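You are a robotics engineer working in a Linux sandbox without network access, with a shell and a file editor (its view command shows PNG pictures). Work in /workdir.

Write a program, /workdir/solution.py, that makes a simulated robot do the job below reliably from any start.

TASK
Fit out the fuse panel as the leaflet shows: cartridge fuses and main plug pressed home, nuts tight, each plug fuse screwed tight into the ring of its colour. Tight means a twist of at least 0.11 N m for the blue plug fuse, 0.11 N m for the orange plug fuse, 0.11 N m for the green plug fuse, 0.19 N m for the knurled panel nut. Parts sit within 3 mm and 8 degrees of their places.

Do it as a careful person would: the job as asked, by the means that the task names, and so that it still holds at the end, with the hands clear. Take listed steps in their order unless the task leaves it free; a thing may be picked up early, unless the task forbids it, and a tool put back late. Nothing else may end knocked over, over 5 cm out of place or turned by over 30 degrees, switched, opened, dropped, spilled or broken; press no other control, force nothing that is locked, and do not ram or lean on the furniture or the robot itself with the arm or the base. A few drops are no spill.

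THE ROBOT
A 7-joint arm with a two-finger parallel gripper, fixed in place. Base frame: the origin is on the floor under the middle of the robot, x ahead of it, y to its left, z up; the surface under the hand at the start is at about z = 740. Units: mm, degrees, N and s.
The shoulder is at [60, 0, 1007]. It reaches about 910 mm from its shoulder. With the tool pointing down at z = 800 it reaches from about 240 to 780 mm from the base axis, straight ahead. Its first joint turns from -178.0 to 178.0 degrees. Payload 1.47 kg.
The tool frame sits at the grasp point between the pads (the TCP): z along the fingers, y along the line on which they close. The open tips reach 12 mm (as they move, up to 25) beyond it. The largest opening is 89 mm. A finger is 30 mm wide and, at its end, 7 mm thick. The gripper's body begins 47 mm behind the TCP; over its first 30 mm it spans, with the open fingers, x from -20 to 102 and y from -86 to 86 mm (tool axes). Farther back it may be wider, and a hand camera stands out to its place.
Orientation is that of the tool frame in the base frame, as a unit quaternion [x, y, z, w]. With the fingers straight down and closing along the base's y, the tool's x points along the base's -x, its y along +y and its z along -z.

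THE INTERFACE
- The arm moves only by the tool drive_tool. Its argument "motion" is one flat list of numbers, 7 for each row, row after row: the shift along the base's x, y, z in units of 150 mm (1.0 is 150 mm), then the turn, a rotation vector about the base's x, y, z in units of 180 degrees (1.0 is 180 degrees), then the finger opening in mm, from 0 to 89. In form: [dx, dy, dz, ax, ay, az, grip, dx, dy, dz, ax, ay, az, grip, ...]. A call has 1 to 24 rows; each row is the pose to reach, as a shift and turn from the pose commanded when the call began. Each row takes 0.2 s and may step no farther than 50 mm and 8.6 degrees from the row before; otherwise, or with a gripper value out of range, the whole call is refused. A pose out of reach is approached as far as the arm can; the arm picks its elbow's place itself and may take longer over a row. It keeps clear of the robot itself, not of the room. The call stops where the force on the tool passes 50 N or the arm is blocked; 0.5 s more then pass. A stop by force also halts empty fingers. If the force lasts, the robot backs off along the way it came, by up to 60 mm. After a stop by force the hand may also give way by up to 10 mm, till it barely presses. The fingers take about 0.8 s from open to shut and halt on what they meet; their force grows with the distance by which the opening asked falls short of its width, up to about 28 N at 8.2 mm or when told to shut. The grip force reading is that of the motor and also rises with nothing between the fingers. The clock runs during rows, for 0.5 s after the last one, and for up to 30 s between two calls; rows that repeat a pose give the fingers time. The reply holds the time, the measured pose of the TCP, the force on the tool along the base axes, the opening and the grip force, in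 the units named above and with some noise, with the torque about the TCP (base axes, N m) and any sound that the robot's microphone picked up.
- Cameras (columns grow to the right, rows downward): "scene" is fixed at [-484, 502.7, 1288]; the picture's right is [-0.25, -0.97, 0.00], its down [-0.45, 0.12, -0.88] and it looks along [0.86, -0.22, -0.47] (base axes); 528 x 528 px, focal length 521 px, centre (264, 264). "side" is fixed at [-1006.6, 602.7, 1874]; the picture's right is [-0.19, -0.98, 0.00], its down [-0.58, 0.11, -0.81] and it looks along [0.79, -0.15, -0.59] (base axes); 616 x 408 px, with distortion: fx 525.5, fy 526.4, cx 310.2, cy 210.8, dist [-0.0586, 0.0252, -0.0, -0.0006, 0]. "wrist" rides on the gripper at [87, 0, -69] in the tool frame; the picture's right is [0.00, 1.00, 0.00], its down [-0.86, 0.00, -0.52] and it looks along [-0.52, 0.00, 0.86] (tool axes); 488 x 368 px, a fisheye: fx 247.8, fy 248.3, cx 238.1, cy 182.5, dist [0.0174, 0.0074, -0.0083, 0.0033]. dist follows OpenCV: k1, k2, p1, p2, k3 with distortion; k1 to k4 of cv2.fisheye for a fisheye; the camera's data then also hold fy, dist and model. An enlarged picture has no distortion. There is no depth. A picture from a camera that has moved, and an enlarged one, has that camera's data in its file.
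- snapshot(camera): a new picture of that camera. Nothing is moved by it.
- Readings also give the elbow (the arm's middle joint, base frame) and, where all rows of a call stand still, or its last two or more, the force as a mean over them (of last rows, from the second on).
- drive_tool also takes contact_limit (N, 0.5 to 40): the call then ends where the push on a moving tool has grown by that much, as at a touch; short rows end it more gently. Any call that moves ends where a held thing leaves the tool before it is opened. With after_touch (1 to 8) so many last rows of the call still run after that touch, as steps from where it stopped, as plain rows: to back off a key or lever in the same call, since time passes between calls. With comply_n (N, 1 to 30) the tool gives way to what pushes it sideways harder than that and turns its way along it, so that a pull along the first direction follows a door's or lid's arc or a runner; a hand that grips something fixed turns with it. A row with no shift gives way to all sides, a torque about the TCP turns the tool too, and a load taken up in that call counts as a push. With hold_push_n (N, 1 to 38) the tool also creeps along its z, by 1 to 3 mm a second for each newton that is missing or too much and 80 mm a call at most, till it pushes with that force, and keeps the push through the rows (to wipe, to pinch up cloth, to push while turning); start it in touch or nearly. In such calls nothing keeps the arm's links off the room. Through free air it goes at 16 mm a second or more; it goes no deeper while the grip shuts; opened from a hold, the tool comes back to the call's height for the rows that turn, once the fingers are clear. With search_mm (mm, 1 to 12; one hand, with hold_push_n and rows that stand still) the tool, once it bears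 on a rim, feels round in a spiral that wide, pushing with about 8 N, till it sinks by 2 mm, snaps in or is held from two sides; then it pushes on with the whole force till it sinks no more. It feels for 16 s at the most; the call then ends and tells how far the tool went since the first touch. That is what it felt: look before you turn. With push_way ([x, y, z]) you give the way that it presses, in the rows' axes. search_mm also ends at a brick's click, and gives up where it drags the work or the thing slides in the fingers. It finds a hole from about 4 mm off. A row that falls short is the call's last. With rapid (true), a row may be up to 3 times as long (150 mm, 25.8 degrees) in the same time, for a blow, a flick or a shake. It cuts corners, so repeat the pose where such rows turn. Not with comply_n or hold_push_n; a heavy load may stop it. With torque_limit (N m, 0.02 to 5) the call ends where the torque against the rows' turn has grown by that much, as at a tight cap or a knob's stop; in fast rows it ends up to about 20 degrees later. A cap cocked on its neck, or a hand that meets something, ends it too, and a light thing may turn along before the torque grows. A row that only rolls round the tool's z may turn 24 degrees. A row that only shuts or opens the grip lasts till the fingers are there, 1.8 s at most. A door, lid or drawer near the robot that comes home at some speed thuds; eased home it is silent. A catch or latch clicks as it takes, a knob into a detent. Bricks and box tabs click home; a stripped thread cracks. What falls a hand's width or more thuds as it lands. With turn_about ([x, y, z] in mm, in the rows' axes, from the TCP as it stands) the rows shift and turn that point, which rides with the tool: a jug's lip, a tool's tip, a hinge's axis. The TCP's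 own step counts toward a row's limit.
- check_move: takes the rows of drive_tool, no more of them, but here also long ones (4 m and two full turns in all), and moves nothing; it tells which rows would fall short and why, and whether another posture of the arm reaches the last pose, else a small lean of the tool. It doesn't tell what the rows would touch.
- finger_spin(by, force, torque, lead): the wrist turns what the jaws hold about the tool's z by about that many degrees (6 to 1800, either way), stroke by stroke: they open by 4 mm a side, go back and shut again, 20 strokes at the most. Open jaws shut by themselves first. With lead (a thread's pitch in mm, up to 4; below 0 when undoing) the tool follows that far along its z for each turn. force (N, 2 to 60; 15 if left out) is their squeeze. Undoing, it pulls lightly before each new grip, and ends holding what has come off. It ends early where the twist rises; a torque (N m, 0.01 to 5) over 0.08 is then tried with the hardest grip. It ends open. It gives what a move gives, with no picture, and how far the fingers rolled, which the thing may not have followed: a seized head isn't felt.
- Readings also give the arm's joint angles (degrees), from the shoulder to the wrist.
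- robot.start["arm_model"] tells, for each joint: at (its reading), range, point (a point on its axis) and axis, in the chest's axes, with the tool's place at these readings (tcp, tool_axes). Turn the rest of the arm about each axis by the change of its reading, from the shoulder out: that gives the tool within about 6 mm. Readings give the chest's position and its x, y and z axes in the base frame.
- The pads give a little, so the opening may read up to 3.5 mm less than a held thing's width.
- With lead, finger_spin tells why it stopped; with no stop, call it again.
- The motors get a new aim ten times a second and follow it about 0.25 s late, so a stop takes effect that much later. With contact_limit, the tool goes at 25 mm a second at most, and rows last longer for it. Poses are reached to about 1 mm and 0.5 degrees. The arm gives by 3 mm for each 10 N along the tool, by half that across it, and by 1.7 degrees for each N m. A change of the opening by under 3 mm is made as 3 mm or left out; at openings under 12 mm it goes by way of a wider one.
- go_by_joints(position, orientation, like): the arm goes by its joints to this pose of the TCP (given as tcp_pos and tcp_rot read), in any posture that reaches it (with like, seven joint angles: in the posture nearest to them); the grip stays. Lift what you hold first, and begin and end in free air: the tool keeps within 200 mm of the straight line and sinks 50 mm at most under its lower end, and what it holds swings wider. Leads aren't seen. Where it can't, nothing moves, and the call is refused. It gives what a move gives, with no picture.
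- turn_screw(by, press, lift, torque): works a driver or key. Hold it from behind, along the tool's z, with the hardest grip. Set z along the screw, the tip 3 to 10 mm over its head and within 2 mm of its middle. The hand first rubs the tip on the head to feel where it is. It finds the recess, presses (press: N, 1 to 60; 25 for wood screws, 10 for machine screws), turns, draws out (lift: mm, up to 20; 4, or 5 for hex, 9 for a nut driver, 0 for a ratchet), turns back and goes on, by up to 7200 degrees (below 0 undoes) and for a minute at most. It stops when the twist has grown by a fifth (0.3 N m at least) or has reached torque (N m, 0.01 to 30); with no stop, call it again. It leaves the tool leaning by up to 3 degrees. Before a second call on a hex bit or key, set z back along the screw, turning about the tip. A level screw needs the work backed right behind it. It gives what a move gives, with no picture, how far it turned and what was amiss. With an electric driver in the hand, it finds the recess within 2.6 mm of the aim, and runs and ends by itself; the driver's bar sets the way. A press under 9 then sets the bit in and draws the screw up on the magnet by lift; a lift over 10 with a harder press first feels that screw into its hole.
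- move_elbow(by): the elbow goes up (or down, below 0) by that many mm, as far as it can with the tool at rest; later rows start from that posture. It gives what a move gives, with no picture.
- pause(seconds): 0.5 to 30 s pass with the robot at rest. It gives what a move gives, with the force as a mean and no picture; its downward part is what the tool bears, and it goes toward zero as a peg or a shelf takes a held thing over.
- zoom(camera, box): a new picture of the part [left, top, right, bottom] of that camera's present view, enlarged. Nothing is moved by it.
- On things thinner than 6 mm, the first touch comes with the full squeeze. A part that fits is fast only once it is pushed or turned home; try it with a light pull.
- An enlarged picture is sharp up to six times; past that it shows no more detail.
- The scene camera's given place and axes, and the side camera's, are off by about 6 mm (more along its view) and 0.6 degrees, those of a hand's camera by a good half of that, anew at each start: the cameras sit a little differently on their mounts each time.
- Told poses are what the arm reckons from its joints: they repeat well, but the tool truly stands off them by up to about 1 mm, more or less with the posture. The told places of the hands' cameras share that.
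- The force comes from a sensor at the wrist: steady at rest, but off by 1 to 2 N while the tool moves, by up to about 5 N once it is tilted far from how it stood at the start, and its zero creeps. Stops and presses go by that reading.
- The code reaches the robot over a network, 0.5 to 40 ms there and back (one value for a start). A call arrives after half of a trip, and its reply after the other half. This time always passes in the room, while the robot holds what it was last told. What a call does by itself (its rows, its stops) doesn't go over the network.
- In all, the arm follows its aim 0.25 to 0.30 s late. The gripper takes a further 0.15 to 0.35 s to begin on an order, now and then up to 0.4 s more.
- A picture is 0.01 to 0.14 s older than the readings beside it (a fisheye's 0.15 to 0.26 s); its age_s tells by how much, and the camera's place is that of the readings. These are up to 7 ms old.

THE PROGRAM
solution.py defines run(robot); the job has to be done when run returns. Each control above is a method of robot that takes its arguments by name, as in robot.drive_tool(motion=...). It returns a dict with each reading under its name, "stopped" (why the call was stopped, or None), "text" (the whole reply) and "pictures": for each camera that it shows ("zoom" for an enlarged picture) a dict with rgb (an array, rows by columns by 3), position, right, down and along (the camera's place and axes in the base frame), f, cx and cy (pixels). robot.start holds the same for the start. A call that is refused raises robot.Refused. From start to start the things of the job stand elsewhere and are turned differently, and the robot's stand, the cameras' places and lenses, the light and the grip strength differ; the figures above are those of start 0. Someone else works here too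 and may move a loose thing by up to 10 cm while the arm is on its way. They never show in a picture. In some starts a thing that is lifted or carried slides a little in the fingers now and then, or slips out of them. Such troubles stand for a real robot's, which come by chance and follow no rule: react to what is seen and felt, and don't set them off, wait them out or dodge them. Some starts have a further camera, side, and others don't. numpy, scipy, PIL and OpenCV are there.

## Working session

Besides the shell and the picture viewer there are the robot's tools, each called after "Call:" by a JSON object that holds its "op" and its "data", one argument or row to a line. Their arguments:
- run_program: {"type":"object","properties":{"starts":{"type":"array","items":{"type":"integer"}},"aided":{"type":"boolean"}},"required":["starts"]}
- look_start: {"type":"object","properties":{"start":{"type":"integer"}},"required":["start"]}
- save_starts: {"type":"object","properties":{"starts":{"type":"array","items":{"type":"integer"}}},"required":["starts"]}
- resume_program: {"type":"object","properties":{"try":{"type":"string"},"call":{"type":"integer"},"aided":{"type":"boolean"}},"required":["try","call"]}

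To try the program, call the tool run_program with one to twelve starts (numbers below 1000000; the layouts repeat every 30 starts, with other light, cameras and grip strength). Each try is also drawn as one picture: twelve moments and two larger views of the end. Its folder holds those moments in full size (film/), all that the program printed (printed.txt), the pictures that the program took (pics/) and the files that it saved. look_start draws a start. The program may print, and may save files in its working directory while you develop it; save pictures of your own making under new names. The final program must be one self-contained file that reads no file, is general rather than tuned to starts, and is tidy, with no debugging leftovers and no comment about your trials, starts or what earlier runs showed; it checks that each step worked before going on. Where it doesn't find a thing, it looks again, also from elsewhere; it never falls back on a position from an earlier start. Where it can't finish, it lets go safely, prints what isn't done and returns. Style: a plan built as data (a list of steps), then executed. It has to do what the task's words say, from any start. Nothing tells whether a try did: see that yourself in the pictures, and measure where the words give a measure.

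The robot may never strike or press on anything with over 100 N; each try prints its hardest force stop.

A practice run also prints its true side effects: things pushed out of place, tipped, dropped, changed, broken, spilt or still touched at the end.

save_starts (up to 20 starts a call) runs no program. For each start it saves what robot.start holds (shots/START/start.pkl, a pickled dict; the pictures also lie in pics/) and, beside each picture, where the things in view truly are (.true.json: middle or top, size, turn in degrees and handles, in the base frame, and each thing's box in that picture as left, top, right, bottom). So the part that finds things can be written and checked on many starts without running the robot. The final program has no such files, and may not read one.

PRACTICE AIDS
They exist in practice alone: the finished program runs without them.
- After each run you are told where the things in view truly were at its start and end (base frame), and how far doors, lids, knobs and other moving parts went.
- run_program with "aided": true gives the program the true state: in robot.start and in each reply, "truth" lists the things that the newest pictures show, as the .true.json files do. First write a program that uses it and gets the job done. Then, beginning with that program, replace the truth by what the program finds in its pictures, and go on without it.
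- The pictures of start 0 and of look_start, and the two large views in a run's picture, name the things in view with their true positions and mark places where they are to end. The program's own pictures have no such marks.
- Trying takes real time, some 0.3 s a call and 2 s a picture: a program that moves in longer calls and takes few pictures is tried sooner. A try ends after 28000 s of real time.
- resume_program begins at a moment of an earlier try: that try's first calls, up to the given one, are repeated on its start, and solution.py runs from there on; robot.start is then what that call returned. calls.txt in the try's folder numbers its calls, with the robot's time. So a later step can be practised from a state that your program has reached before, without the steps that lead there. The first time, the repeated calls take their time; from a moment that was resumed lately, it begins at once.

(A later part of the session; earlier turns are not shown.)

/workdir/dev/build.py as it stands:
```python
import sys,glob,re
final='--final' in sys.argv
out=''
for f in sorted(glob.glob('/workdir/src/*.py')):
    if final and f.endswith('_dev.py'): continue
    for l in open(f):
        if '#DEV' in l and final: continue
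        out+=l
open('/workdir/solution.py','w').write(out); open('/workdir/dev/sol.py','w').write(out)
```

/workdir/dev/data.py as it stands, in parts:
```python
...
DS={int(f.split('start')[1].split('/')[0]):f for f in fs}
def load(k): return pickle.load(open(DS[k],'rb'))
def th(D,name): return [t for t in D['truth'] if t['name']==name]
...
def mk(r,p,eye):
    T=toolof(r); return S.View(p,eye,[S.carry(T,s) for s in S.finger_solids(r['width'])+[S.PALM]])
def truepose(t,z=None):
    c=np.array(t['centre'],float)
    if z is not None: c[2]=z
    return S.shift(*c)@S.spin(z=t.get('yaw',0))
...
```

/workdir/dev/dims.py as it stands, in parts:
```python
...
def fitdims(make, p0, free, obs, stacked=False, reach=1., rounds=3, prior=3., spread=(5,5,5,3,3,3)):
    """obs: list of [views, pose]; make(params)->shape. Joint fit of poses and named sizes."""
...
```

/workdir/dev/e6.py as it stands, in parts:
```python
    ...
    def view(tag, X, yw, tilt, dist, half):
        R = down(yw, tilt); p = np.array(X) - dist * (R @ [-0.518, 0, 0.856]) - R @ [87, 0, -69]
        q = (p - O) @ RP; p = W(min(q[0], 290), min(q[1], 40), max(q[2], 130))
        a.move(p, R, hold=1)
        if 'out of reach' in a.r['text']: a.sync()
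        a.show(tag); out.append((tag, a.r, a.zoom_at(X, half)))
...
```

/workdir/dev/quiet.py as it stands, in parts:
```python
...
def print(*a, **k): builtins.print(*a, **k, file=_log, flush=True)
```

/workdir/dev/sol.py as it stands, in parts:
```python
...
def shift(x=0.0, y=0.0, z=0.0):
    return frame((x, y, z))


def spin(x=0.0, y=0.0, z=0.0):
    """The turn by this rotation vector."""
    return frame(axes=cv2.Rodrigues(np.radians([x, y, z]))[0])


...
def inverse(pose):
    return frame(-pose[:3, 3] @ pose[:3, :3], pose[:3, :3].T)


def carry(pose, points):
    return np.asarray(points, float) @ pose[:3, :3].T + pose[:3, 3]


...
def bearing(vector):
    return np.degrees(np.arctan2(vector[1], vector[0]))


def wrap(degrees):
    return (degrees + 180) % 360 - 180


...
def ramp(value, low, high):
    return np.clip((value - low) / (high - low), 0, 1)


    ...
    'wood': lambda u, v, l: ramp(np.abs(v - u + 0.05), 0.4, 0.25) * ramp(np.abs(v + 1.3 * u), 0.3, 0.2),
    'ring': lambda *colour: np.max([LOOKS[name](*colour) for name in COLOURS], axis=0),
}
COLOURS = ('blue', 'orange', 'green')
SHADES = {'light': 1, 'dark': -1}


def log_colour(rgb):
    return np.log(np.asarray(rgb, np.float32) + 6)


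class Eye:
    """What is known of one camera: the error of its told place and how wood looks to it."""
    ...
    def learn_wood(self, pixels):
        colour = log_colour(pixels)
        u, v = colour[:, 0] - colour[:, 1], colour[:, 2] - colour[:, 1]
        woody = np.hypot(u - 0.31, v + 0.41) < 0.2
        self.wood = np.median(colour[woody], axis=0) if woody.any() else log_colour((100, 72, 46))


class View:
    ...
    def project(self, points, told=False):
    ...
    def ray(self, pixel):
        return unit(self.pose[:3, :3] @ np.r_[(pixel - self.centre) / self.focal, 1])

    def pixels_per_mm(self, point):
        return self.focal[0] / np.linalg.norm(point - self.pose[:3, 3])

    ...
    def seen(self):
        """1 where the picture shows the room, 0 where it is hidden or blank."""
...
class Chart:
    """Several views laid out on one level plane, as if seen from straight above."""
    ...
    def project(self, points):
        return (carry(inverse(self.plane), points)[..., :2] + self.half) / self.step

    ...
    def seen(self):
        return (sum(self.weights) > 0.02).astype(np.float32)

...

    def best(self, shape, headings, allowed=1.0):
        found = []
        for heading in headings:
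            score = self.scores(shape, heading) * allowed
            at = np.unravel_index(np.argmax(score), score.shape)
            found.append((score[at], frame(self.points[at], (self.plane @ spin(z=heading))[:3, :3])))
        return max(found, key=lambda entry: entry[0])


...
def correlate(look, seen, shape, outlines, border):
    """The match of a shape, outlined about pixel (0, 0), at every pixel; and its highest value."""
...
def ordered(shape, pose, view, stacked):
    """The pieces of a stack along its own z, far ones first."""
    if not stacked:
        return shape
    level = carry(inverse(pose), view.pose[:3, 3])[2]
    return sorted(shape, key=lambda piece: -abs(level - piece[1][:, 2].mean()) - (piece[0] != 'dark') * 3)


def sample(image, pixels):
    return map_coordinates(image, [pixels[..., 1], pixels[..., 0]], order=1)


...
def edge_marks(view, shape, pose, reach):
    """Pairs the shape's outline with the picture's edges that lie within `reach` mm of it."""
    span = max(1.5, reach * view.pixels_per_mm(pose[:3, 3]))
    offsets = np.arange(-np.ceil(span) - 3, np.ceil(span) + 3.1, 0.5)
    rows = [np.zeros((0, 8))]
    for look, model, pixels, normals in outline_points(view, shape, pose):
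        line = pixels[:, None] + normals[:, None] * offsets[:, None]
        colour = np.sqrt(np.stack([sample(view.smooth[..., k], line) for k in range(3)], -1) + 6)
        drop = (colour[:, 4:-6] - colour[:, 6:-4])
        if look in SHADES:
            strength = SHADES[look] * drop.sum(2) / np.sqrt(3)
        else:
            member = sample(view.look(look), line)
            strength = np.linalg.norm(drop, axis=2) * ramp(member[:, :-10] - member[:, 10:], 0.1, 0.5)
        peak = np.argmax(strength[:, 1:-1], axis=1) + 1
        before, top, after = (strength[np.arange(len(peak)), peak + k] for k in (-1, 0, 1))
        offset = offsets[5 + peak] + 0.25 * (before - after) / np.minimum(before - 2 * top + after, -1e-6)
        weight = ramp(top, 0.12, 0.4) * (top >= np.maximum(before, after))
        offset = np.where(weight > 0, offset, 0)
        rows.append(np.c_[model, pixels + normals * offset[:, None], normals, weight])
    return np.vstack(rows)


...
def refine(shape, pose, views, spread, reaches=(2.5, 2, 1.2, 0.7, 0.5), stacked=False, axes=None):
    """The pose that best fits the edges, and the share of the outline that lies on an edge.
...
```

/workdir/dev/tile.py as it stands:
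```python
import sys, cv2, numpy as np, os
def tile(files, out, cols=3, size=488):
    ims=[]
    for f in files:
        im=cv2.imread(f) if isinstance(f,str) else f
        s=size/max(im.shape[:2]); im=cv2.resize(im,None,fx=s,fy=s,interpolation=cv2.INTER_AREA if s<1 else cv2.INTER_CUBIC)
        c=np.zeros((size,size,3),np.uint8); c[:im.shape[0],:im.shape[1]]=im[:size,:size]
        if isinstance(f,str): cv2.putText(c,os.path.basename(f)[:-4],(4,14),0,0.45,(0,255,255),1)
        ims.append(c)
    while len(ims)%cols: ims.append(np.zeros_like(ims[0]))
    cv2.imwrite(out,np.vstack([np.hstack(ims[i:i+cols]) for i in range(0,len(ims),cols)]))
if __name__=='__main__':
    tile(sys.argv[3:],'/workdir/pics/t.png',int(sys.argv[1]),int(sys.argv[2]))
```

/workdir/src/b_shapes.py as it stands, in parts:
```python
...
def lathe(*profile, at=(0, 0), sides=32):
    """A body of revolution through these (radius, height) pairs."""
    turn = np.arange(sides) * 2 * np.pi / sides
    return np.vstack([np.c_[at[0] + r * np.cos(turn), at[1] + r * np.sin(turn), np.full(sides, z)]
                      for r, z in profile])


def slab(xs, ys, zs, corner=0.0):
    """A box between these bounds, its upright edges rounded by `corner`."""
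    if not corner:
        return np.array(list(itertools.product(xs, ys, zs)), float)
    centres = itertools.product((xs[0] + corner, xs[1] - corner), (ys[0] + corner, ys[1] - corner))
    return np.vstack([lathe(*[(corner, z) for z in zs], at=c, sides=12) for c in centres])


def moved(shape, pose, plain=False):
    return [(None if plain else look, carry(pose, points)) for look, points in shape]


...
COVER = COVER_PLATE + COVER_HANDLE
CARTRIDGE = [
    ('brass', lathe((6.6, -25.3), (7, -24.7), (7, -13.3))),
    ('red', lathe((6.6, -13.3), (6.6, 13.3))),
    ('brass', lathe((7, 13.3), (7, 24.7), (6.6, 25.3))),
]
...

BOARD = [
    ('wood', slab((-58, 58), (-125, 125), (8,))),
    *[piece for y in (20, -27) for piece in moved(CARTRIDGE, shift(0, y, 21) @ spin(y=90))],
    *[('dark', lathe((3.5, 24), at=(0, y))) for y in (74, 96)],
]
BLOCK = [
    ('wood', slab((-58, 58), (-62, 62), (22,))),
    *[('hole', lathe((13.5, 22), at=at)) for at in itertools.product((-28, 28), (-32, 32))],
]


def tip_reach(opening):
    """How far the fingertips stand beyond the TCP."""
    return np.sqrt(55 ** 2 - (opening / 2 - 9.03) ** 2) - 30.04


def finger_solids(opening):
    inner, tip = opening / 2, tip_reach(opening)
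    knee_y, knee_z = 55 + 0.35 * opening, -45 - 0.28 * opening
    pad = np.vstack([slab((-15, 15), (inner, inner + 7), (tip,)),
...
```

View /workdir/pics/t.png

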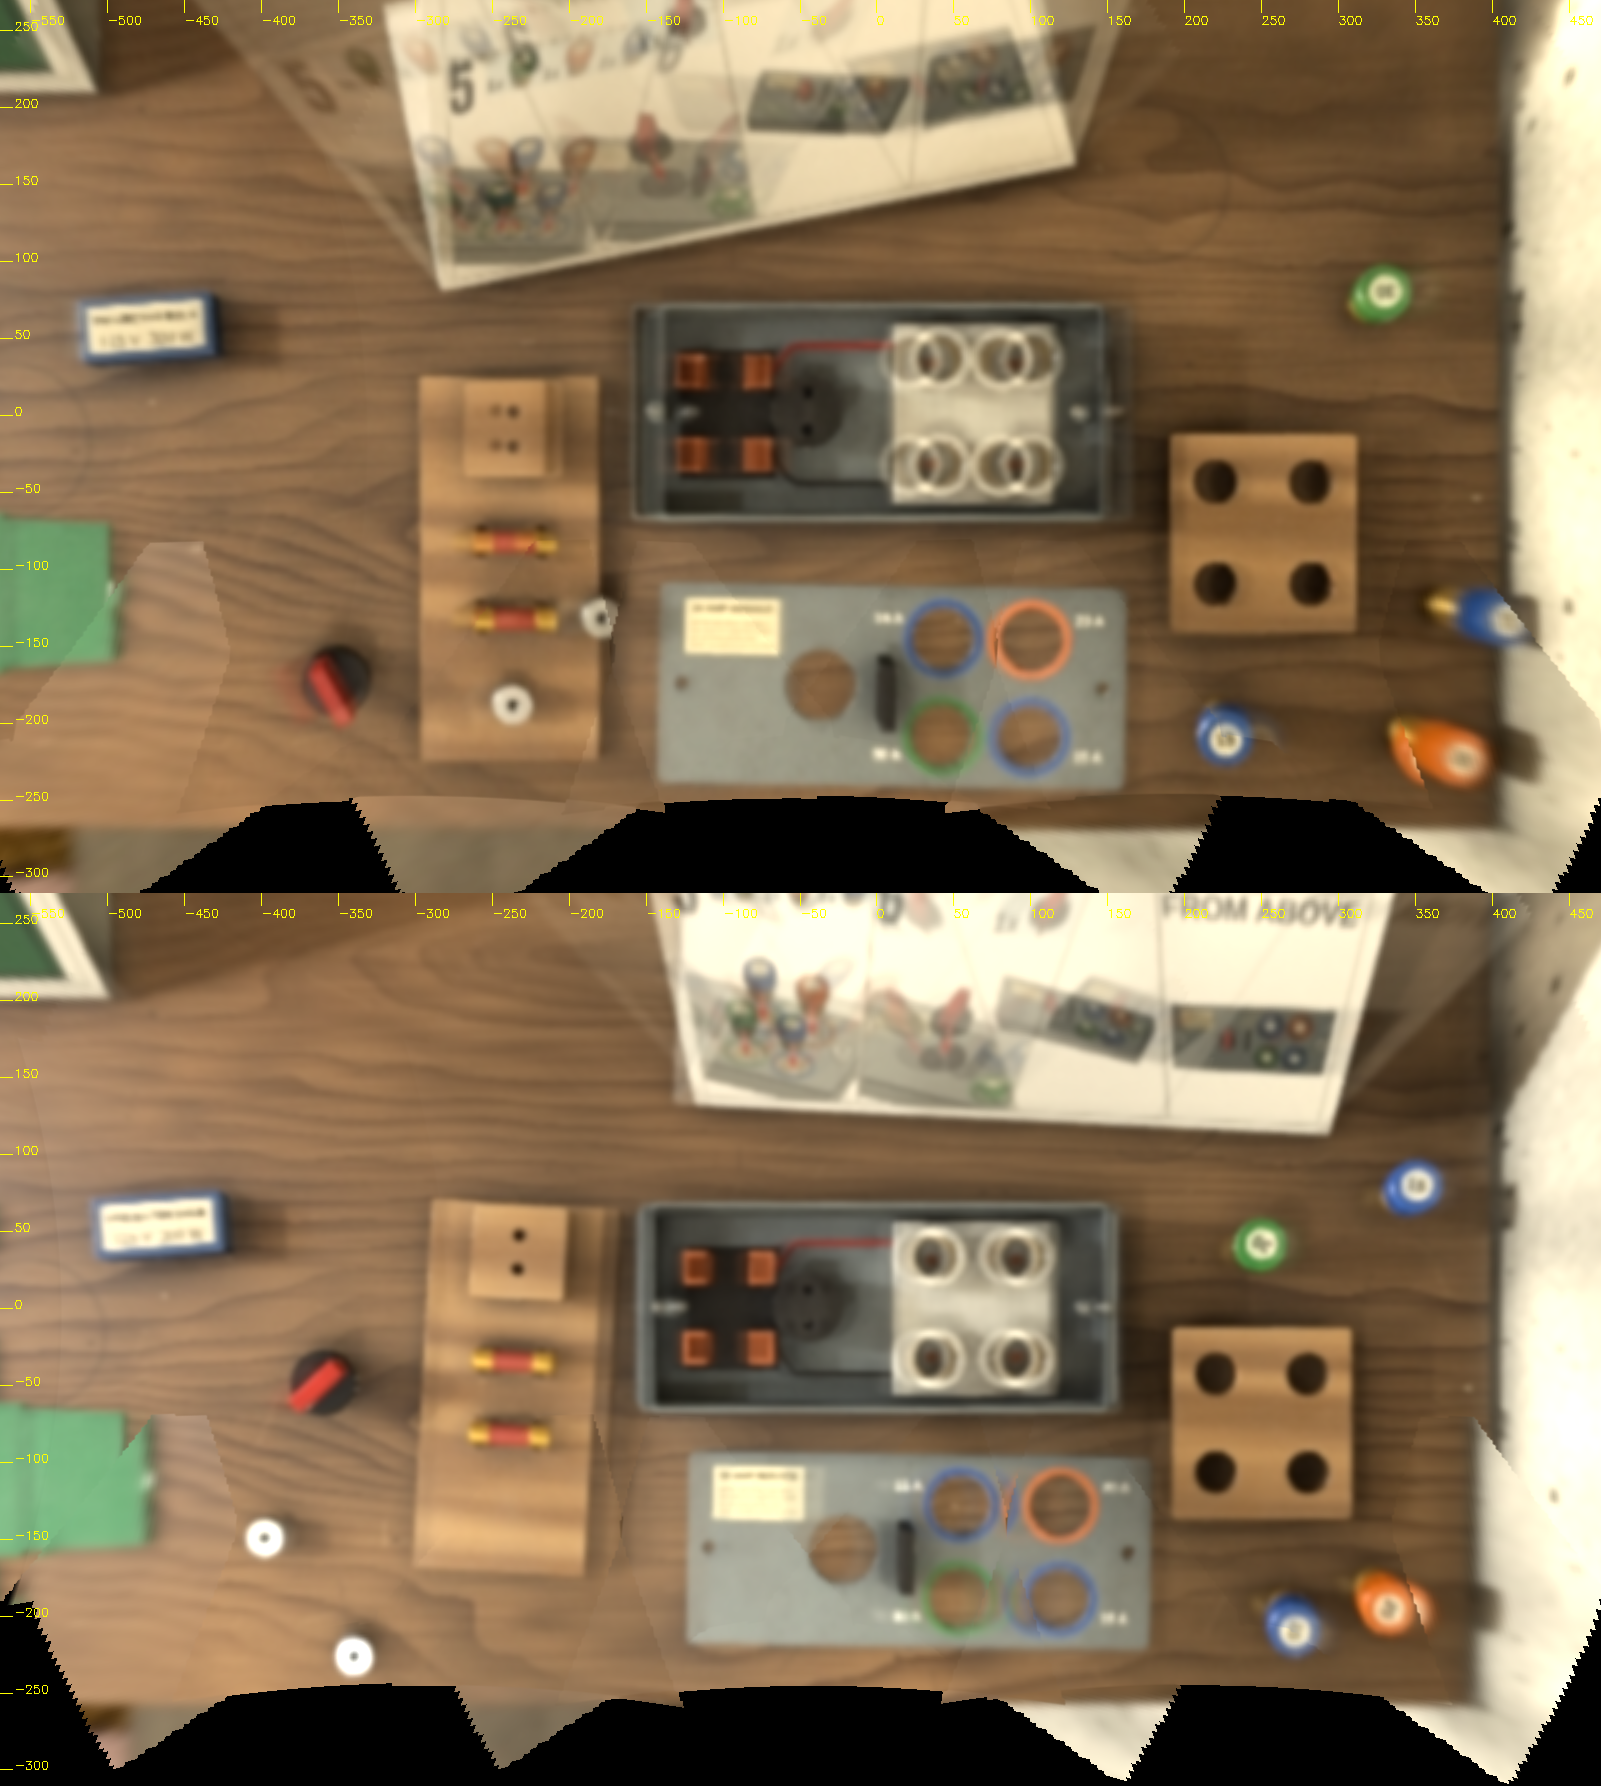

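```bash
cd /workdir/dev; cat > k6.py <<'E'
from data import *
cal=pickle.load(open('cal.pkl','rb'))
for k in DS:
    D=load(k); eye=S.Eye(D['views'][0][2]); eye.learn_wood(np.vstack([v[2]['rgb'].reshape(-1,3) for v in D['views'][:3]])); eye.fix,P=cal[k]; s=f'{k} {(np.exp(eye.wood)-6).round()} '
    def col(v,X):
        V=mk(v[1],v[2],eye); px=V.project(X); c=S.log_colour(np.median([S.sample(V.smooth[...,i],px) for i in range(3)],axis=1))-eye.wood; return np.array([c[0]-c[1],c[2]-c[1],c.mean()]).round(2)
    for v in D['views']:
        if len(v)==4 and 'nut' in v[0] and v[3]['tilt']==0: s+=f" nut{col(v,S.carry(truepose(v[3]),S.lathe((8,7.3))))}"
        if len(v)==4 and 'cover' in v[0]: s+=f" cov{col(v,S.carry(truepose(v[3],740),S.lathe((20,3),at=(-100,-30))))}"
    v=D['views'][3]; s+=f" sock{col(v,S.carry(P,S.lathe((16.5,36),at=(35,32))))} main{col(v,S.carry(P,S.lathe((18,36),at=(-45,0))))}"
    print(s)
E
python3 k6.py; cd ..; ls runs/007_start0/pics runs/008_start0/pics runs/005_start0/pics | grep png | tr '\n' ' '; python3 dev/tile.py 4 400 runs/007_start0/pics/*zoom.png runs/008_start0/pics/*zoom.png
```

```text
0 [90. 67. 43.]  nut[-0.21  0.21  0.87] nut[-0.21  0.21  0.79] cov[-0.26  0.26  0.61] sock[-0.21  0.22  1.02] main[-0.19  0.24 -0.42]
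1 [86. 62. 41.]  nut[-0.21  0.21  0.94] nut[-0.21  0.17  0.62] cov[-0.26  0.25  0.63] sock[-0.23  0.21  1.16] main[-0.19  0.22 -0.3 ]
2 [71. 49. 31.]  nut[-0.22  0.22  0.87] nut[-0.21  0.19  0.89] cov[-0.27  0.25  0.63] sock[-0.22  0.21  0.97] main[-0.18  0.22 -0.54]
4 [92. 67. 43.]  nut[-0.18  0.18  0.79] nut[-0.18  0.17  0.84] cov[-0.23  0.23  0.62] sock[-0.17  0.18  1.04] main[-0.15  0.18 -0.43]
6 [88. 65. 41.]  nut[-0.21  0.25  1.06] nut[-0.2   0.22  0.88] cov[-0.25  0.26  0.6 ] sock[-0.22  0.24  1.17] main[-0.16  0.21 -0.37]
7 [85. 59. 38.]  nut[-0.19  0.17  0.83] cov[-0.24  0.22  0.46] sock[-0.2   0.2   1.13] main[-0.17  0.22 -0.27]
8 [83. 58. 36.]  nut[-0.2   0.2   0.94] nut[-0.2   0.19  0.91] cov[-0.25  0.26  0.69] sock[-0.2   0.21  1.06] main[-0.16  0.22 -0.49]
9 [101.  72.  46.]  nut[-0.2   0.21  0.83] nut[-0.2   0.2   0.94] cov[-0.24  0.25  0.65] sock[-0.2   0.21  1.07] main[-0.17  0.22 -0.38]
10 [100.  74.  48.]  nut[-0.19  0.21  0.74] cov[-0.24  0.25  0.5 ] sock[-0.19  0.2   0.89] main[-0.16  0.2  -0.61]
11 [99. 71. 47.]  nut[-0.23  0.22  0.99] nut[-0.22  0.21  1.  ] cov[-0.28  0.26  0.74] sock[-0.28  0.23  1.16] main[-0.21  0.24 -0.28]
12 [80. 59. 39.]  nut[-0.22  0.25  0.96] nut[-0.22  0.25  0.87] cov[-0.28  0.3   0.61] sock[-0.22  0.24  1.04] main[-0.19  0.27 -0.46]
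13 [100.  75.  51.]  nut[-0.23  0.23  0.93] nut[-0.22  0.21  0.87] cov[-0.28  0.27  0.62] sock[-0.23  0.22  0.95] main[-0.21  0.24 -0.47]
14 [70. 55. 36.]  nut[-0.21  0.26  0.94] nut[-0.21  0.23  0.96] cov[-0.27  0.3   0.77] sock[-0.21  0.25  1.2 ] main[-0.2   0.28 -0.28]
15 [86. 62. 39.]  nut[-0.2   0.21  0.85] nut[-0.2   0.2   0.87] cov[-0.25  0.26  0.52] sock[-0.2   0.21  1.09] main[-0.18  0.23 -0.36]
16 [90. 66. 42.]  nut[-0.22  0.23  0.98] nut[-0.21  0.23  0.91] cov[-0.27  0.27  0.63] sock[-0.22  0.22  1.06] main[-0.18  0.22 -0.41]
17 [88. 64. 40.]  nut[-0.2   0.22  0.9 ] nut[-0.2   0.23  0.87] cov[-0.24  0.26  0.66] sock[-0.19  0.22  0.97] main[-0.17  0.22 -0.57]
000_scene.png 000_side.png 000_wrist.png 017_zoom.png 022_zoom.png 037_zoom.png 041_zoom.png 060_zoom.png 066_zoom.png 071_zoom.png 086_zoom.png 090_zoom.png 109_zoom.png 000_scene.png 000_side.png 000_wrist.png 011_wrist.png 012_scene.png 014_wrist.png 034_wrist.png 040_zoom.png 047_zoom.png 058_zoom.png 059_wrist.png 062_wrist.png 065_wrist.png 068_wrist.png 071_wrist.png 138_wrist.png 150_zoom.png 156_zoom.png 169_zoom.png 171_wrist.png 205_wrist.png 216_zoom.png 217_wrist.png 223_zoom.png 244_zoom.png 248_wrist.png 249_zoom.png 
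```

View /workdir/pics/t.png

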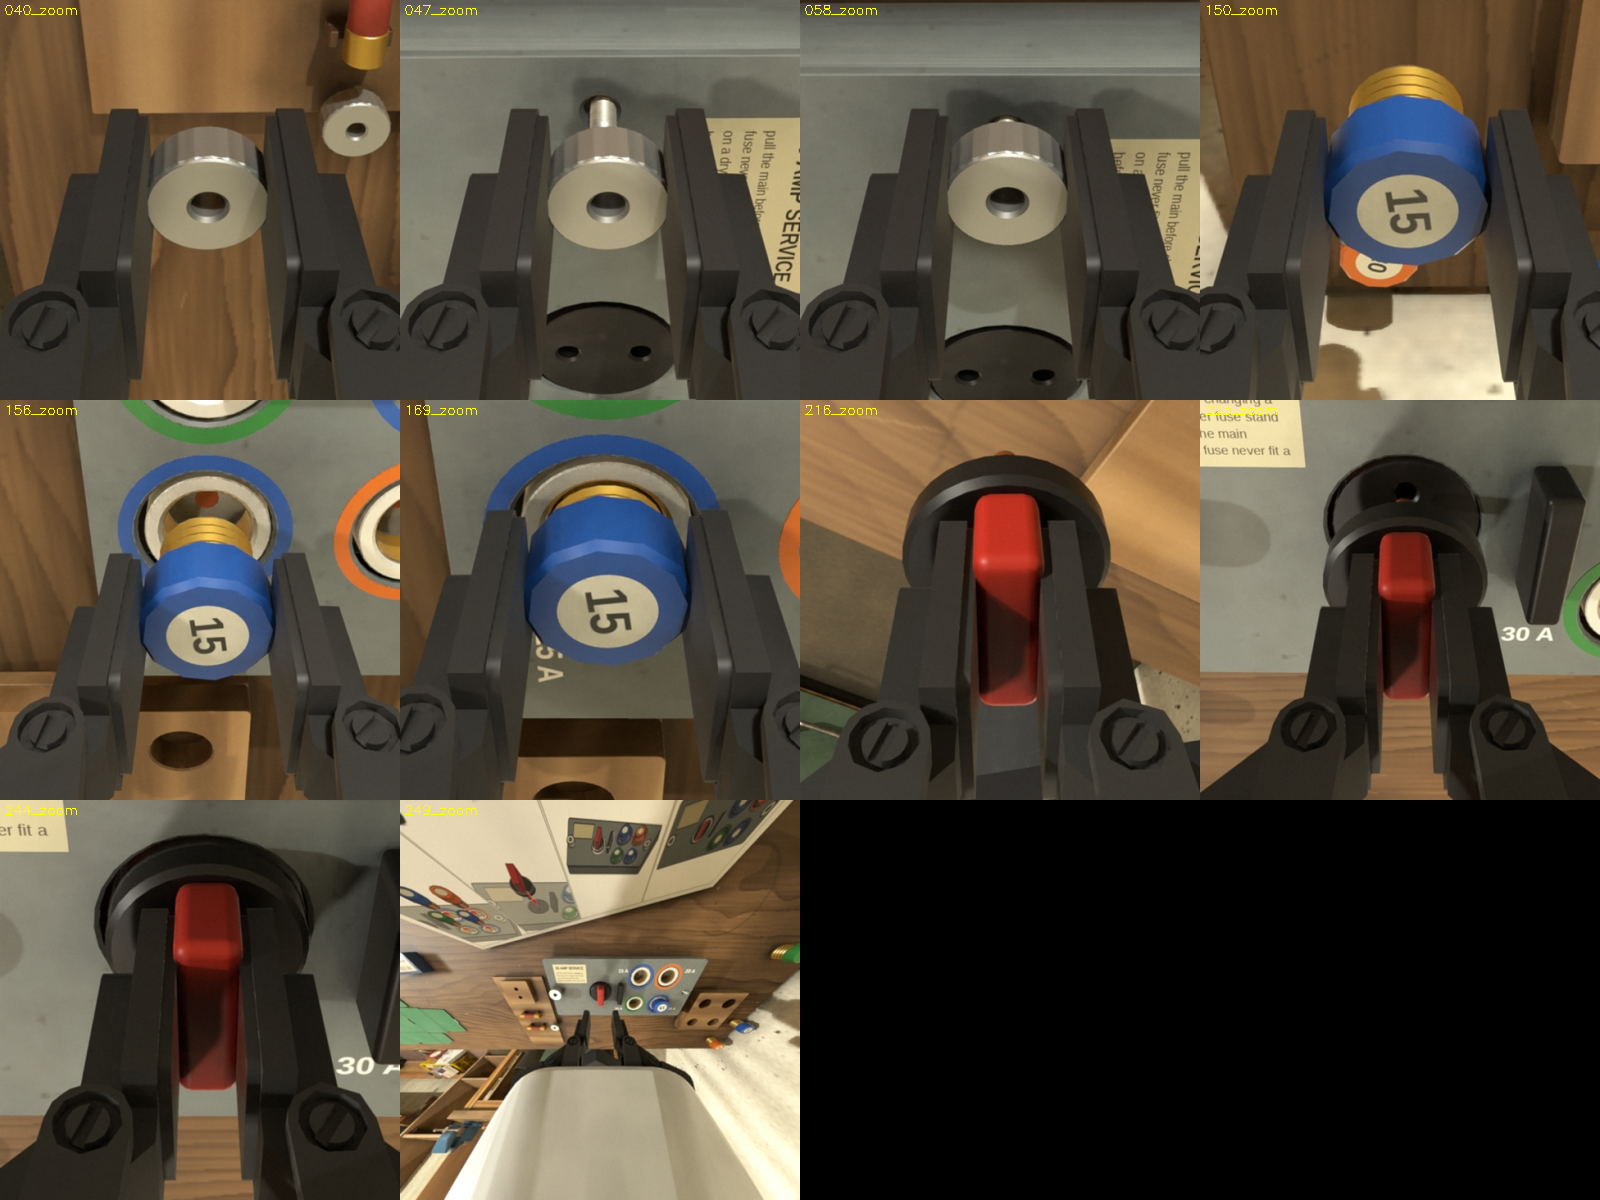

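```bash
cd /workdir && python3 - <<'E'
s=open('src/b_shapes.py').read()
a=s.index('BOARD = ['); b=s.index('def tip_reach')
s=s[:a]+'''BOARD = [
    ('pine', slab((-58, 58), (-125, 125), (0, 8))),
    (None, slab((-31, 31), (61, 121), (0, 24))),
    *[('dark', lathe((3.5, 24), at=(0, y))) for y in (80, 102)],
    *[(None, slab(xs, (y - 10, y + 10), (0, 17))) for y in (18.5, -29) for xs in ((-24, -15), (15, 24))],
]
LOADED_BOARD = [(None, points) for _, points in BOARD[:2]] + BOARD[2:] + [
    piece for y in (18.5, -29) for piece in moved(CARTRIDGE, shift(0, y, 21) @ spin(y=90))]
BLOCK = [
    ('pine', slab((-58, 58), (-62, 62), (0, 22))),
    *[('dark', lathe((13.5, 22), at=at)) for at in itertools.product((-30, 30), (-32, 32))],
]
CARTON = [('navy', slab((-42.5, 42.5), (-20, 20), (0, 19))), ('light', slab((-37, 37), (-14, 14), (19,)))]
LEAFLET = [('label', np.vstack([slab((-210, 210), (0,), (0,)), slab((-210, 210), (134,), (265,))]))]
LEAFLET_FOOT = [('grey', slab((-207, 207), (0, 16), (0,))), ('wood', slab((-230, 230), (-18, -2), (0,)))]
LEAFLET_BODY = np.vstack([LEAFLET[0][1], slab((-210, 210), (193,), (0,))])


'''+s[b:]
open('src/b_shapes.py','w').write(s)

s=open('src/c_vision.py').read()
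s=s.replace("""    'ring': lambda""","""    'pine': lambda u, v, l: ramp(v - u, 0.25, 0.1) * ramp(l, -0.25, 0.15),
    'navy': lambda u, v, l: ramp(v - u, 0.6, 0.85),
    'pale': lambda u, v, l: ramp(l + v - u, -1, 2),
    'ring': lambda""")
s=s.replace("""        u, v = colour[:, 0] - colour[:, 1], colour[:, 2] - colour[:, 1]
        woody = np.hypot(u - 0.31, v + 0.41) < 0.2
        self.wood = np.median(colour[woody], axis=0) if woody.any() else log_colour((100, 72, 46))
""","""        self.wood = log_colour((100, 72, 46))
        for radius in (0.2, 0.15, 0.12):
            off = colour - self.wood
            woody = (np.hypot(off[:, 0] - off[:, 1], off[:, 2] - off[:, 1]) < radius) & (np.abs(off[:, 1]) < 0.6)
            if woody.any():
                self.wood = np.median(colour[woody], axis=0)
""")
s=s.replace("""            strength = np.linalg.norm(drop, axis=2) * ramp(member[:, :-10] - member[:, 10:], 0.1, 0.5)
""","""            gate = np.maximum(ramp(member[:, :-10] - member[:, 10:], 0.1, 0.5), FAINT.get(look, 0))
            strength = np.linalg.norm(drop, axis=2) * gate
""")
s=s.replace("SHADES = {'light': 1, 'dark': -1}\n","SHADES = {'light': 1, 'dark': -1}\nFAINT = {'steel': 0.5, 'pine': 0.5, 'black': 0.3}\n")
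s=s.replace("""    def best(self, shape, headings""","""    def blobs(self, name, radius):
        \"\"\"Round patches of one look that stand out from their surroundings: (contrast, point).\"\"\"
        span = np.arange(-int(radius * 2 / self.step), int(radius * 2 / self.step) + 1) * self.step
        distance = np.hypot(*np.meshgrid(span, span))
        means = []
        for zone in (distance <= radius, (distance > radius * 1.4) & (distance <= radius * 2)):
            kernel = zone.astype(np.float32) / zone.sum()
            means.append(cv2.filter2D(self.look(name), -1, kernel))
        contrast = means[0] - means[1]
        peaks = (contrast == cv2.dilate(contrast, np.ones((len(span),) * 2, np.uint8))) & (contrast > 0.1)
        return list(zip(contrast[peaks], self.points[peaks]))

    def best(self, shape, headings""")
s+='''

class Patch:
    """The part of an enlarged view around one point, scaled down for matching."""

    RESOLUTION, HALF = 1.3, 70

    def __init__(self, view, point):
        self.view, self.scale = view, self.RESOLUTION / view.pixels_per_mm(point)
        self.offset = self.HALF - view.project(point) * self.scale
        self.seen, self.maps = self.lay(view.seen()), {}

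    def lay(self, image):
        soft = cv2.GaussianBlur(image, (0, 0), 0.4 / self.scale)
        return cv2.warpAffine(soft, np.c_[np.eye(2) * self.scale, self.offset], (2 * self.HALF + 1,) * 2)

    def look(self, name):
        if name not in self.maps:
            self.maps[name] = self.lay(self.view.look(name))
        return self.maps[name]

    def match(self, shape, pose, limit):
        """The shape's best match within `limit` mm: its score, the highest score possible, its ray."""
        shape = ordered(shape, pose, self.view, True)
        middle = self.view.project(pose[:3, 3])
        outlines = [(self.view.project(carry(pose, points)) - middle) * self.scale for _, points in shape]
        score, area = correlate(self.look, self.seen, shape, outlines, 2.5)
        rows, columns = np.indices(score.shape)
        x, y = middle * self.scale + self.offset
        score[np.hypot(columns - x, rows - y) > max(0.75, limit * self.RESOLUTION)] = -1e9
        at = np.unravel_index(np.argmax(score), score.shape)
        return score[at], area, self.view.ray((at[::-1] - self.offset) / self.scale)


def meet(origins, rays, guess):
    """The point nearest to these rays; the guess settles what they leave open."""
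    across = [np.eye(3) - np.outer(ray, ray) for ray in rays]
    return np.linalg.solve(sum(across) + 2e-3 * np.eye(3),
                           sum(a @ origin for a, origin in zip(across, origins)) + 2e-3 * guess)


def recognise(shape, attitudes, views, point, limit=20):
    """The pose of a small part near `point`, and how well it matches, up to 1."""
    patches = [Patch(view, point) for view in views]
    origins = [view.pose[:3, 3] for view in views]
    rough = []
    for attitude in attitudes:
        scores, _, rays = zip(*[patch.match(shape, shift(*point) @ attitude, limit) for patch in patches])
        rough.append((sum(scores), shift(*meet(origins, rays, point)) @ attitude))
    fine = []
    for _, pose in sorted(rough, key=lambda entry: -entry[0])[:5]:
        pose, fit = refine(shape, pose, views, (5, 5, 5, 12, 12, 12), (3, 2.5, 2, 1.2, 0.7, 0.5), True)
        scores, areas, _ = zip(*[patch.match(shape, pose, 0.8) for patch in patches])
        fine.append((sum(scores) * (0.5 + fit), pose, min(fit + 0.15, sum(scores) / sum(areas) + 0.15)))
    return max(fine, key=lambda entry: entry[0])[1:]
'''
open('src/c_vision.py','w').write(s)
E
python3 dev/build.py; cd dev; cat > k7.py <<'E'
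from dims import *
from sol import *
from scipy.stats import siegelslopes
cal=pickle.load(open('cal.pkl','rb')); obs=[]
def err(P,t,off=(0,0,0)):
    T=truepose(t,740); d=inverse(T)@P; return '(%.0f %.0f %.1f)'%(d[0,3]-off[0],d[1,3]-off[1],wrap(2*bearing(d[:3,0]))/2)
for k in DS:
    D=load(k); eye=Eye(D['views'][0][2]); eye.learn_wood(np.vstack([v[2]['rgb'].reshape(-1,3) for v in D['views'][:3]])); eye.fix,P=cal[k]; t0=time.time()
    V=[mk(v[1],v[2],eye) for v in D['views'] if v[0]=='survey']; s=f'{k} '
    C=Chart(V,P@shift(300,-50),(200,180),2); g=cv2.Sobel(cv2.GaussianBlur(C.look('pale'),(0,0),1.5),-1,1,0)*cv2.erode(C.seen(),np.ones((9,9)))
    q=carry(inverse(P),C.points[np.arange(len(g)),g.argmax(1)]); r=siegelslopes(q[:,0],q[:,1]); s+='wall %.1f %.3f '%(r[1],r[0])
    C=Chart(V,P@shift(0,140),(480,130),3); sc,L=C.best(LEAFLET_FOOT,np.arange(-24,25,1.5)); t=th(D,'fuse panel leaflet')[0]
    s+='leaf %.2f %s'%(sc,err(L,t,(0,-96.5))); L,f=refine(LEAFLET,L,V,(10,10,.01,.01,.01,2),(12,8,4,2)); s+='%.2f %s '%(f,err(L,t,(0,-96.5))); obs.append([V,L])
    for nm,sh,z,hs in(('fuse parts board',LOADED_BOARD,21,range(-30,31,4)),('drilled fuse block',BLOCK,22,range(-45,46,5)),('projector bulb carton',CARTON,19,range(-90,90,10)),('panel cover',COVER,3,[*range(-15,16,3),*range(165,196,3)])):
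        C=Chart(V,P@shift(-60,-60,z),(480,240),3); sc,B=C.best(sh,hs); B=B@shift(z=-z); tt=th(D,nm)
        s+=' %s %.2f %s'%(nm.split()[-1],sc,err(B,tt[0]) if tt else '')
        B,f=refine(BOARD if 'board' in nm else sh,B,V,(4,4,.01,.01,.01,3),(5,3,2)); s+='%.2f %s'%(f,err(B,tt[0]) if tt else '')
    print(s,'%.1fs'%(time.time()-t0))
fitdims(lambda p:[('label',np.vstack([slab((-p['w'],p['w']),(0,),(0,)),slab((-p['w'],p['w']),(p['y'],),(265,))]))],dict(w=210,y=134),['w','y'],obs,reach=6,rounds=4,prior=30,spread=(5,5,.01,.01,.01,2))
E
python3 k7.py
```

```text
0 wall 416.0 0.000 leaf 0.60 (-3 2 0.9)0.42 (2 1 0.2)  board 0.10 (-302 -196 25.9)0.14 (-302 -198 26.4) block 0.78 (-1 -1 -0.1)0.87 (-0 -0 -0.1) carton 0.54 (2 -1 -4.1)0.56 (-1 2 -0.1) cover 0.77 (-1 -2 0.9)0.77 (-1 -1 -0.1) 1.4s
1 wall 416.0 -0.000 leaf 0.71 (1 3 0.4)0.81 (-1 0 -0.1)  board 0.10 (-273 -230 32.9)0.00 (-274 -230 33.3) block 0.85 (-2 -0 -0.1)0.91 (-0 0 -0.1) carton 0.60 (-1 -0 -4.1)0.53 (-1 1 -0.6) cover 0.80 (-2 -1 -0.1)0.82 (-1 -0 0.3) 1.4s
2 wall 416.0 0.000 leaf 0.75 (3 -0 -0.1)0.66 (1 -1 0.1)  board 0.08 (497 -196 5.9)0.19 (493 -197 3.4) block 0.68 (-2 -1 -0.1)0.82 (0 -0 -0.2) carton 0.55 (1 -1 -4.1)0.51 (-1 2 -1.3) cover 0.77 (0 1 -1.1)0.77 (-1 0 0.2) 1.4s
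4 wall 417.0 0.017 leaf 0.68 (-4 2 0.6)0.49 (-1 1 -0.1)  board 0.08 (-312 -182 26.1)0.28 (-313 -181 27.0) block 0.61 (-0 0 0.1)0.85 (1 0 0.1) carton 0.48 (2 1 -3.9)0.38 (1 1 -0.5) cover 0.75 (1 1 0.1)0.71 (1 0 -0.3) 1.5s
6 wall 418.0 0.000 leaf 0.70 (-3 2 0.2)0.78 (-1 1 0.1)  board 0.09 (529 -224 26.2)0.17 (527 -223 26.9) block 0.82 (-3 1 0.2)0.90 (-2 0 -0.0) carton 0.60 (1 -3 -3.8)0.59 (-0 -1 -0.2) cover 0.80 (-1 1 0.2)0.85 (0 0 -0.3) 1.5s
7 wall 416.0 0.000 leaf 0.73 (8 2 0.0)0.49 (2 1 0.1)  board 0.10 (545 -213 18.0)0.08 (545 -211 17.5) block 0.67 (-0 1 0.0)0.75 (0 2 0.1) carton 0.54 (-0 3 -4.0)0.59 (-1 3 -0.7) cover 0.75 (0 1 0.0)0.70 (1 1 0.2) 1.5s
8 wall 417.6 0.007 leaf 0.75 (-2 1 0.1)0.59 (1 1 0.2)  board 0.12 (-286 -206 23.1)0.00 (-286 -207 22.9) block 0.76 (-1 -0 0.1)0.94 (-0 -0 0.2) carton 0.48 (-2 -2 6.1)0.56 (-1 -0 0.7) cover 0.76 (-3 1 0.1)0.81 (-1 -0 0.4) 1.5s
9 wall 416.0 0.000 leaf 0.63 (-4 3 0.5)0.46 (2 2 0.1)  board 0.10 (0 0 2.0)0.85 (-2 0 -0.1) block 0.78 (-1 0 0.0)0.90 (0 0 -0.1) carton 0.50 (-1 -1 -4.0)0.54 (-1 1 -0.3) cover 0.78 (1 1 -1.0)0.80 (-0 0 -0.5) 1.5s
10 wall 416.0 0.000 leaf 0.74 (-7 3 -0.6)0.64 (1 2 -0.2)  board 0.09 (-290 -223 29.9)0.00 (-290 -223 29.9) block 0.61 (-1 0 -0.1)0.90 (0 1 0.0) carton 0.52 (2 0 -4.1)0.47 (-0 3 -0.4) cover 0.78 (1 -0 -0.1)0.78 (0 -0 -0.2) 1.5s
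11 wall 416.0 -0.000 leaf 0.71 (3 3 0.4)0.55 (1 4 -0.4)  board 0.10 (0 2 1.9)0.91 (-3 1 -0.3) block 0.60 (-1 1 -1.1)0.88 (-1 1 0.1) carton 0.63 (-1 1 -4.1)0.62 (-2 3 -0.5) cover 0.79 (0 1 0.9)0.83 (-1 1 -0.2) 1.5s
12 wall 418.0 0.000 leaf 0.64 (-2 2 -1.0)0.67 (-1 1 -0.7)  board 0.11 (-297 -129 15.0)0.07 (-296 -130 13.3) block 0.79 (-1 0 -0.0)0.91 (1 0 -0.2) carton 0.54 (2 -1 -4.0)0.55 (-0 2 -0.7) cover 0.81 (0 1 -0.0)0.79 (0 0 0.4) 1.4s
13 wall 416.0 -0.000 leaf 0.77 (7 1 -0.1)0.69 (1 1 0.1)  board 0.09 (468 -202 -15.1)0.20 (467 -201 -17.2) block 0.73 (-1 -1 -0.1)0.90 (0 -1 -0.1) carton 0.55 (2 -1 -4.1)0.60 (0 1 -1.0) cover 0.78 (1 1 0.9)0.78 (0 0 0.1) 1.5s
14 wall 416.0 0.000 leaf 0.67 (0 2 0.5)0.64 (0 1 0.3)  board 0.11 (-282 -222 26.0)0.00 (-283 -221 26.1) block 0.83 (-1 -0 0.0)0.91 (-1 0 -0.0) carton 0.56 (1 -1 -4.0)0.54 (-0 1 -0.1) cover 0.82 (-1 -0 0.0)0.81 (-1 -1 0.1) 1.5s
15 wall 416.0 0.000 leaf 0.58 (-1 2 0.5)0.84 (2 1 0.4)  board 0.10 (498 -187 16.0)0.12 (498 -187 14.8) block 0.70 (-0 -1 0.0)0.93 (0 -0 -0.0) carton 0.55 (2 -2 -4.0)0.57 (1 -1 -0.5) cover 0.79 (-0 0 0.0)0.80 (0 -0 -0.2) 1.5s
16 wall 416.0 0.000 leaf 0.66 (-2 1 -1.0)0.42 (-3 1 -0.6)  board 0.09 (-304 -188 29.0)0.00 (-305 -187 29.8) block 0.79 (-1 -0 0.0)0.93 (0 -1 0.1) carton 0.63 (2 -1 -4.0)0.59 (-1 1 -0.4) cover 0.78 (-1 -0 1.0)0.83 (0 -1 0.0) 1.5s
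17 wall 416.0 -0.000 leaf 0.72 (5 1 0.1)0.69 (-0 1 0.6)  board 0.10 (553 -210 -17.9)0.20 (553 -209 -18.2) block 0.73 (-2 0 0.1)0.92 (-1 0 0.0) carton 0.53 (1 -2 -3.9)0.61 (-0 -0 -0.2) cover 0.76 (-0 -1 1.1)0.83 (-0 -1 -0.5) 1.5s
med 0.397 w=210.97 y=133.54
med 0.342 w=211.30 y=134.17
med 0.318 w=211.43 y=135.26
med 0.314 w=211.51 y=136.48
sd w=0.11 y=1.02
```

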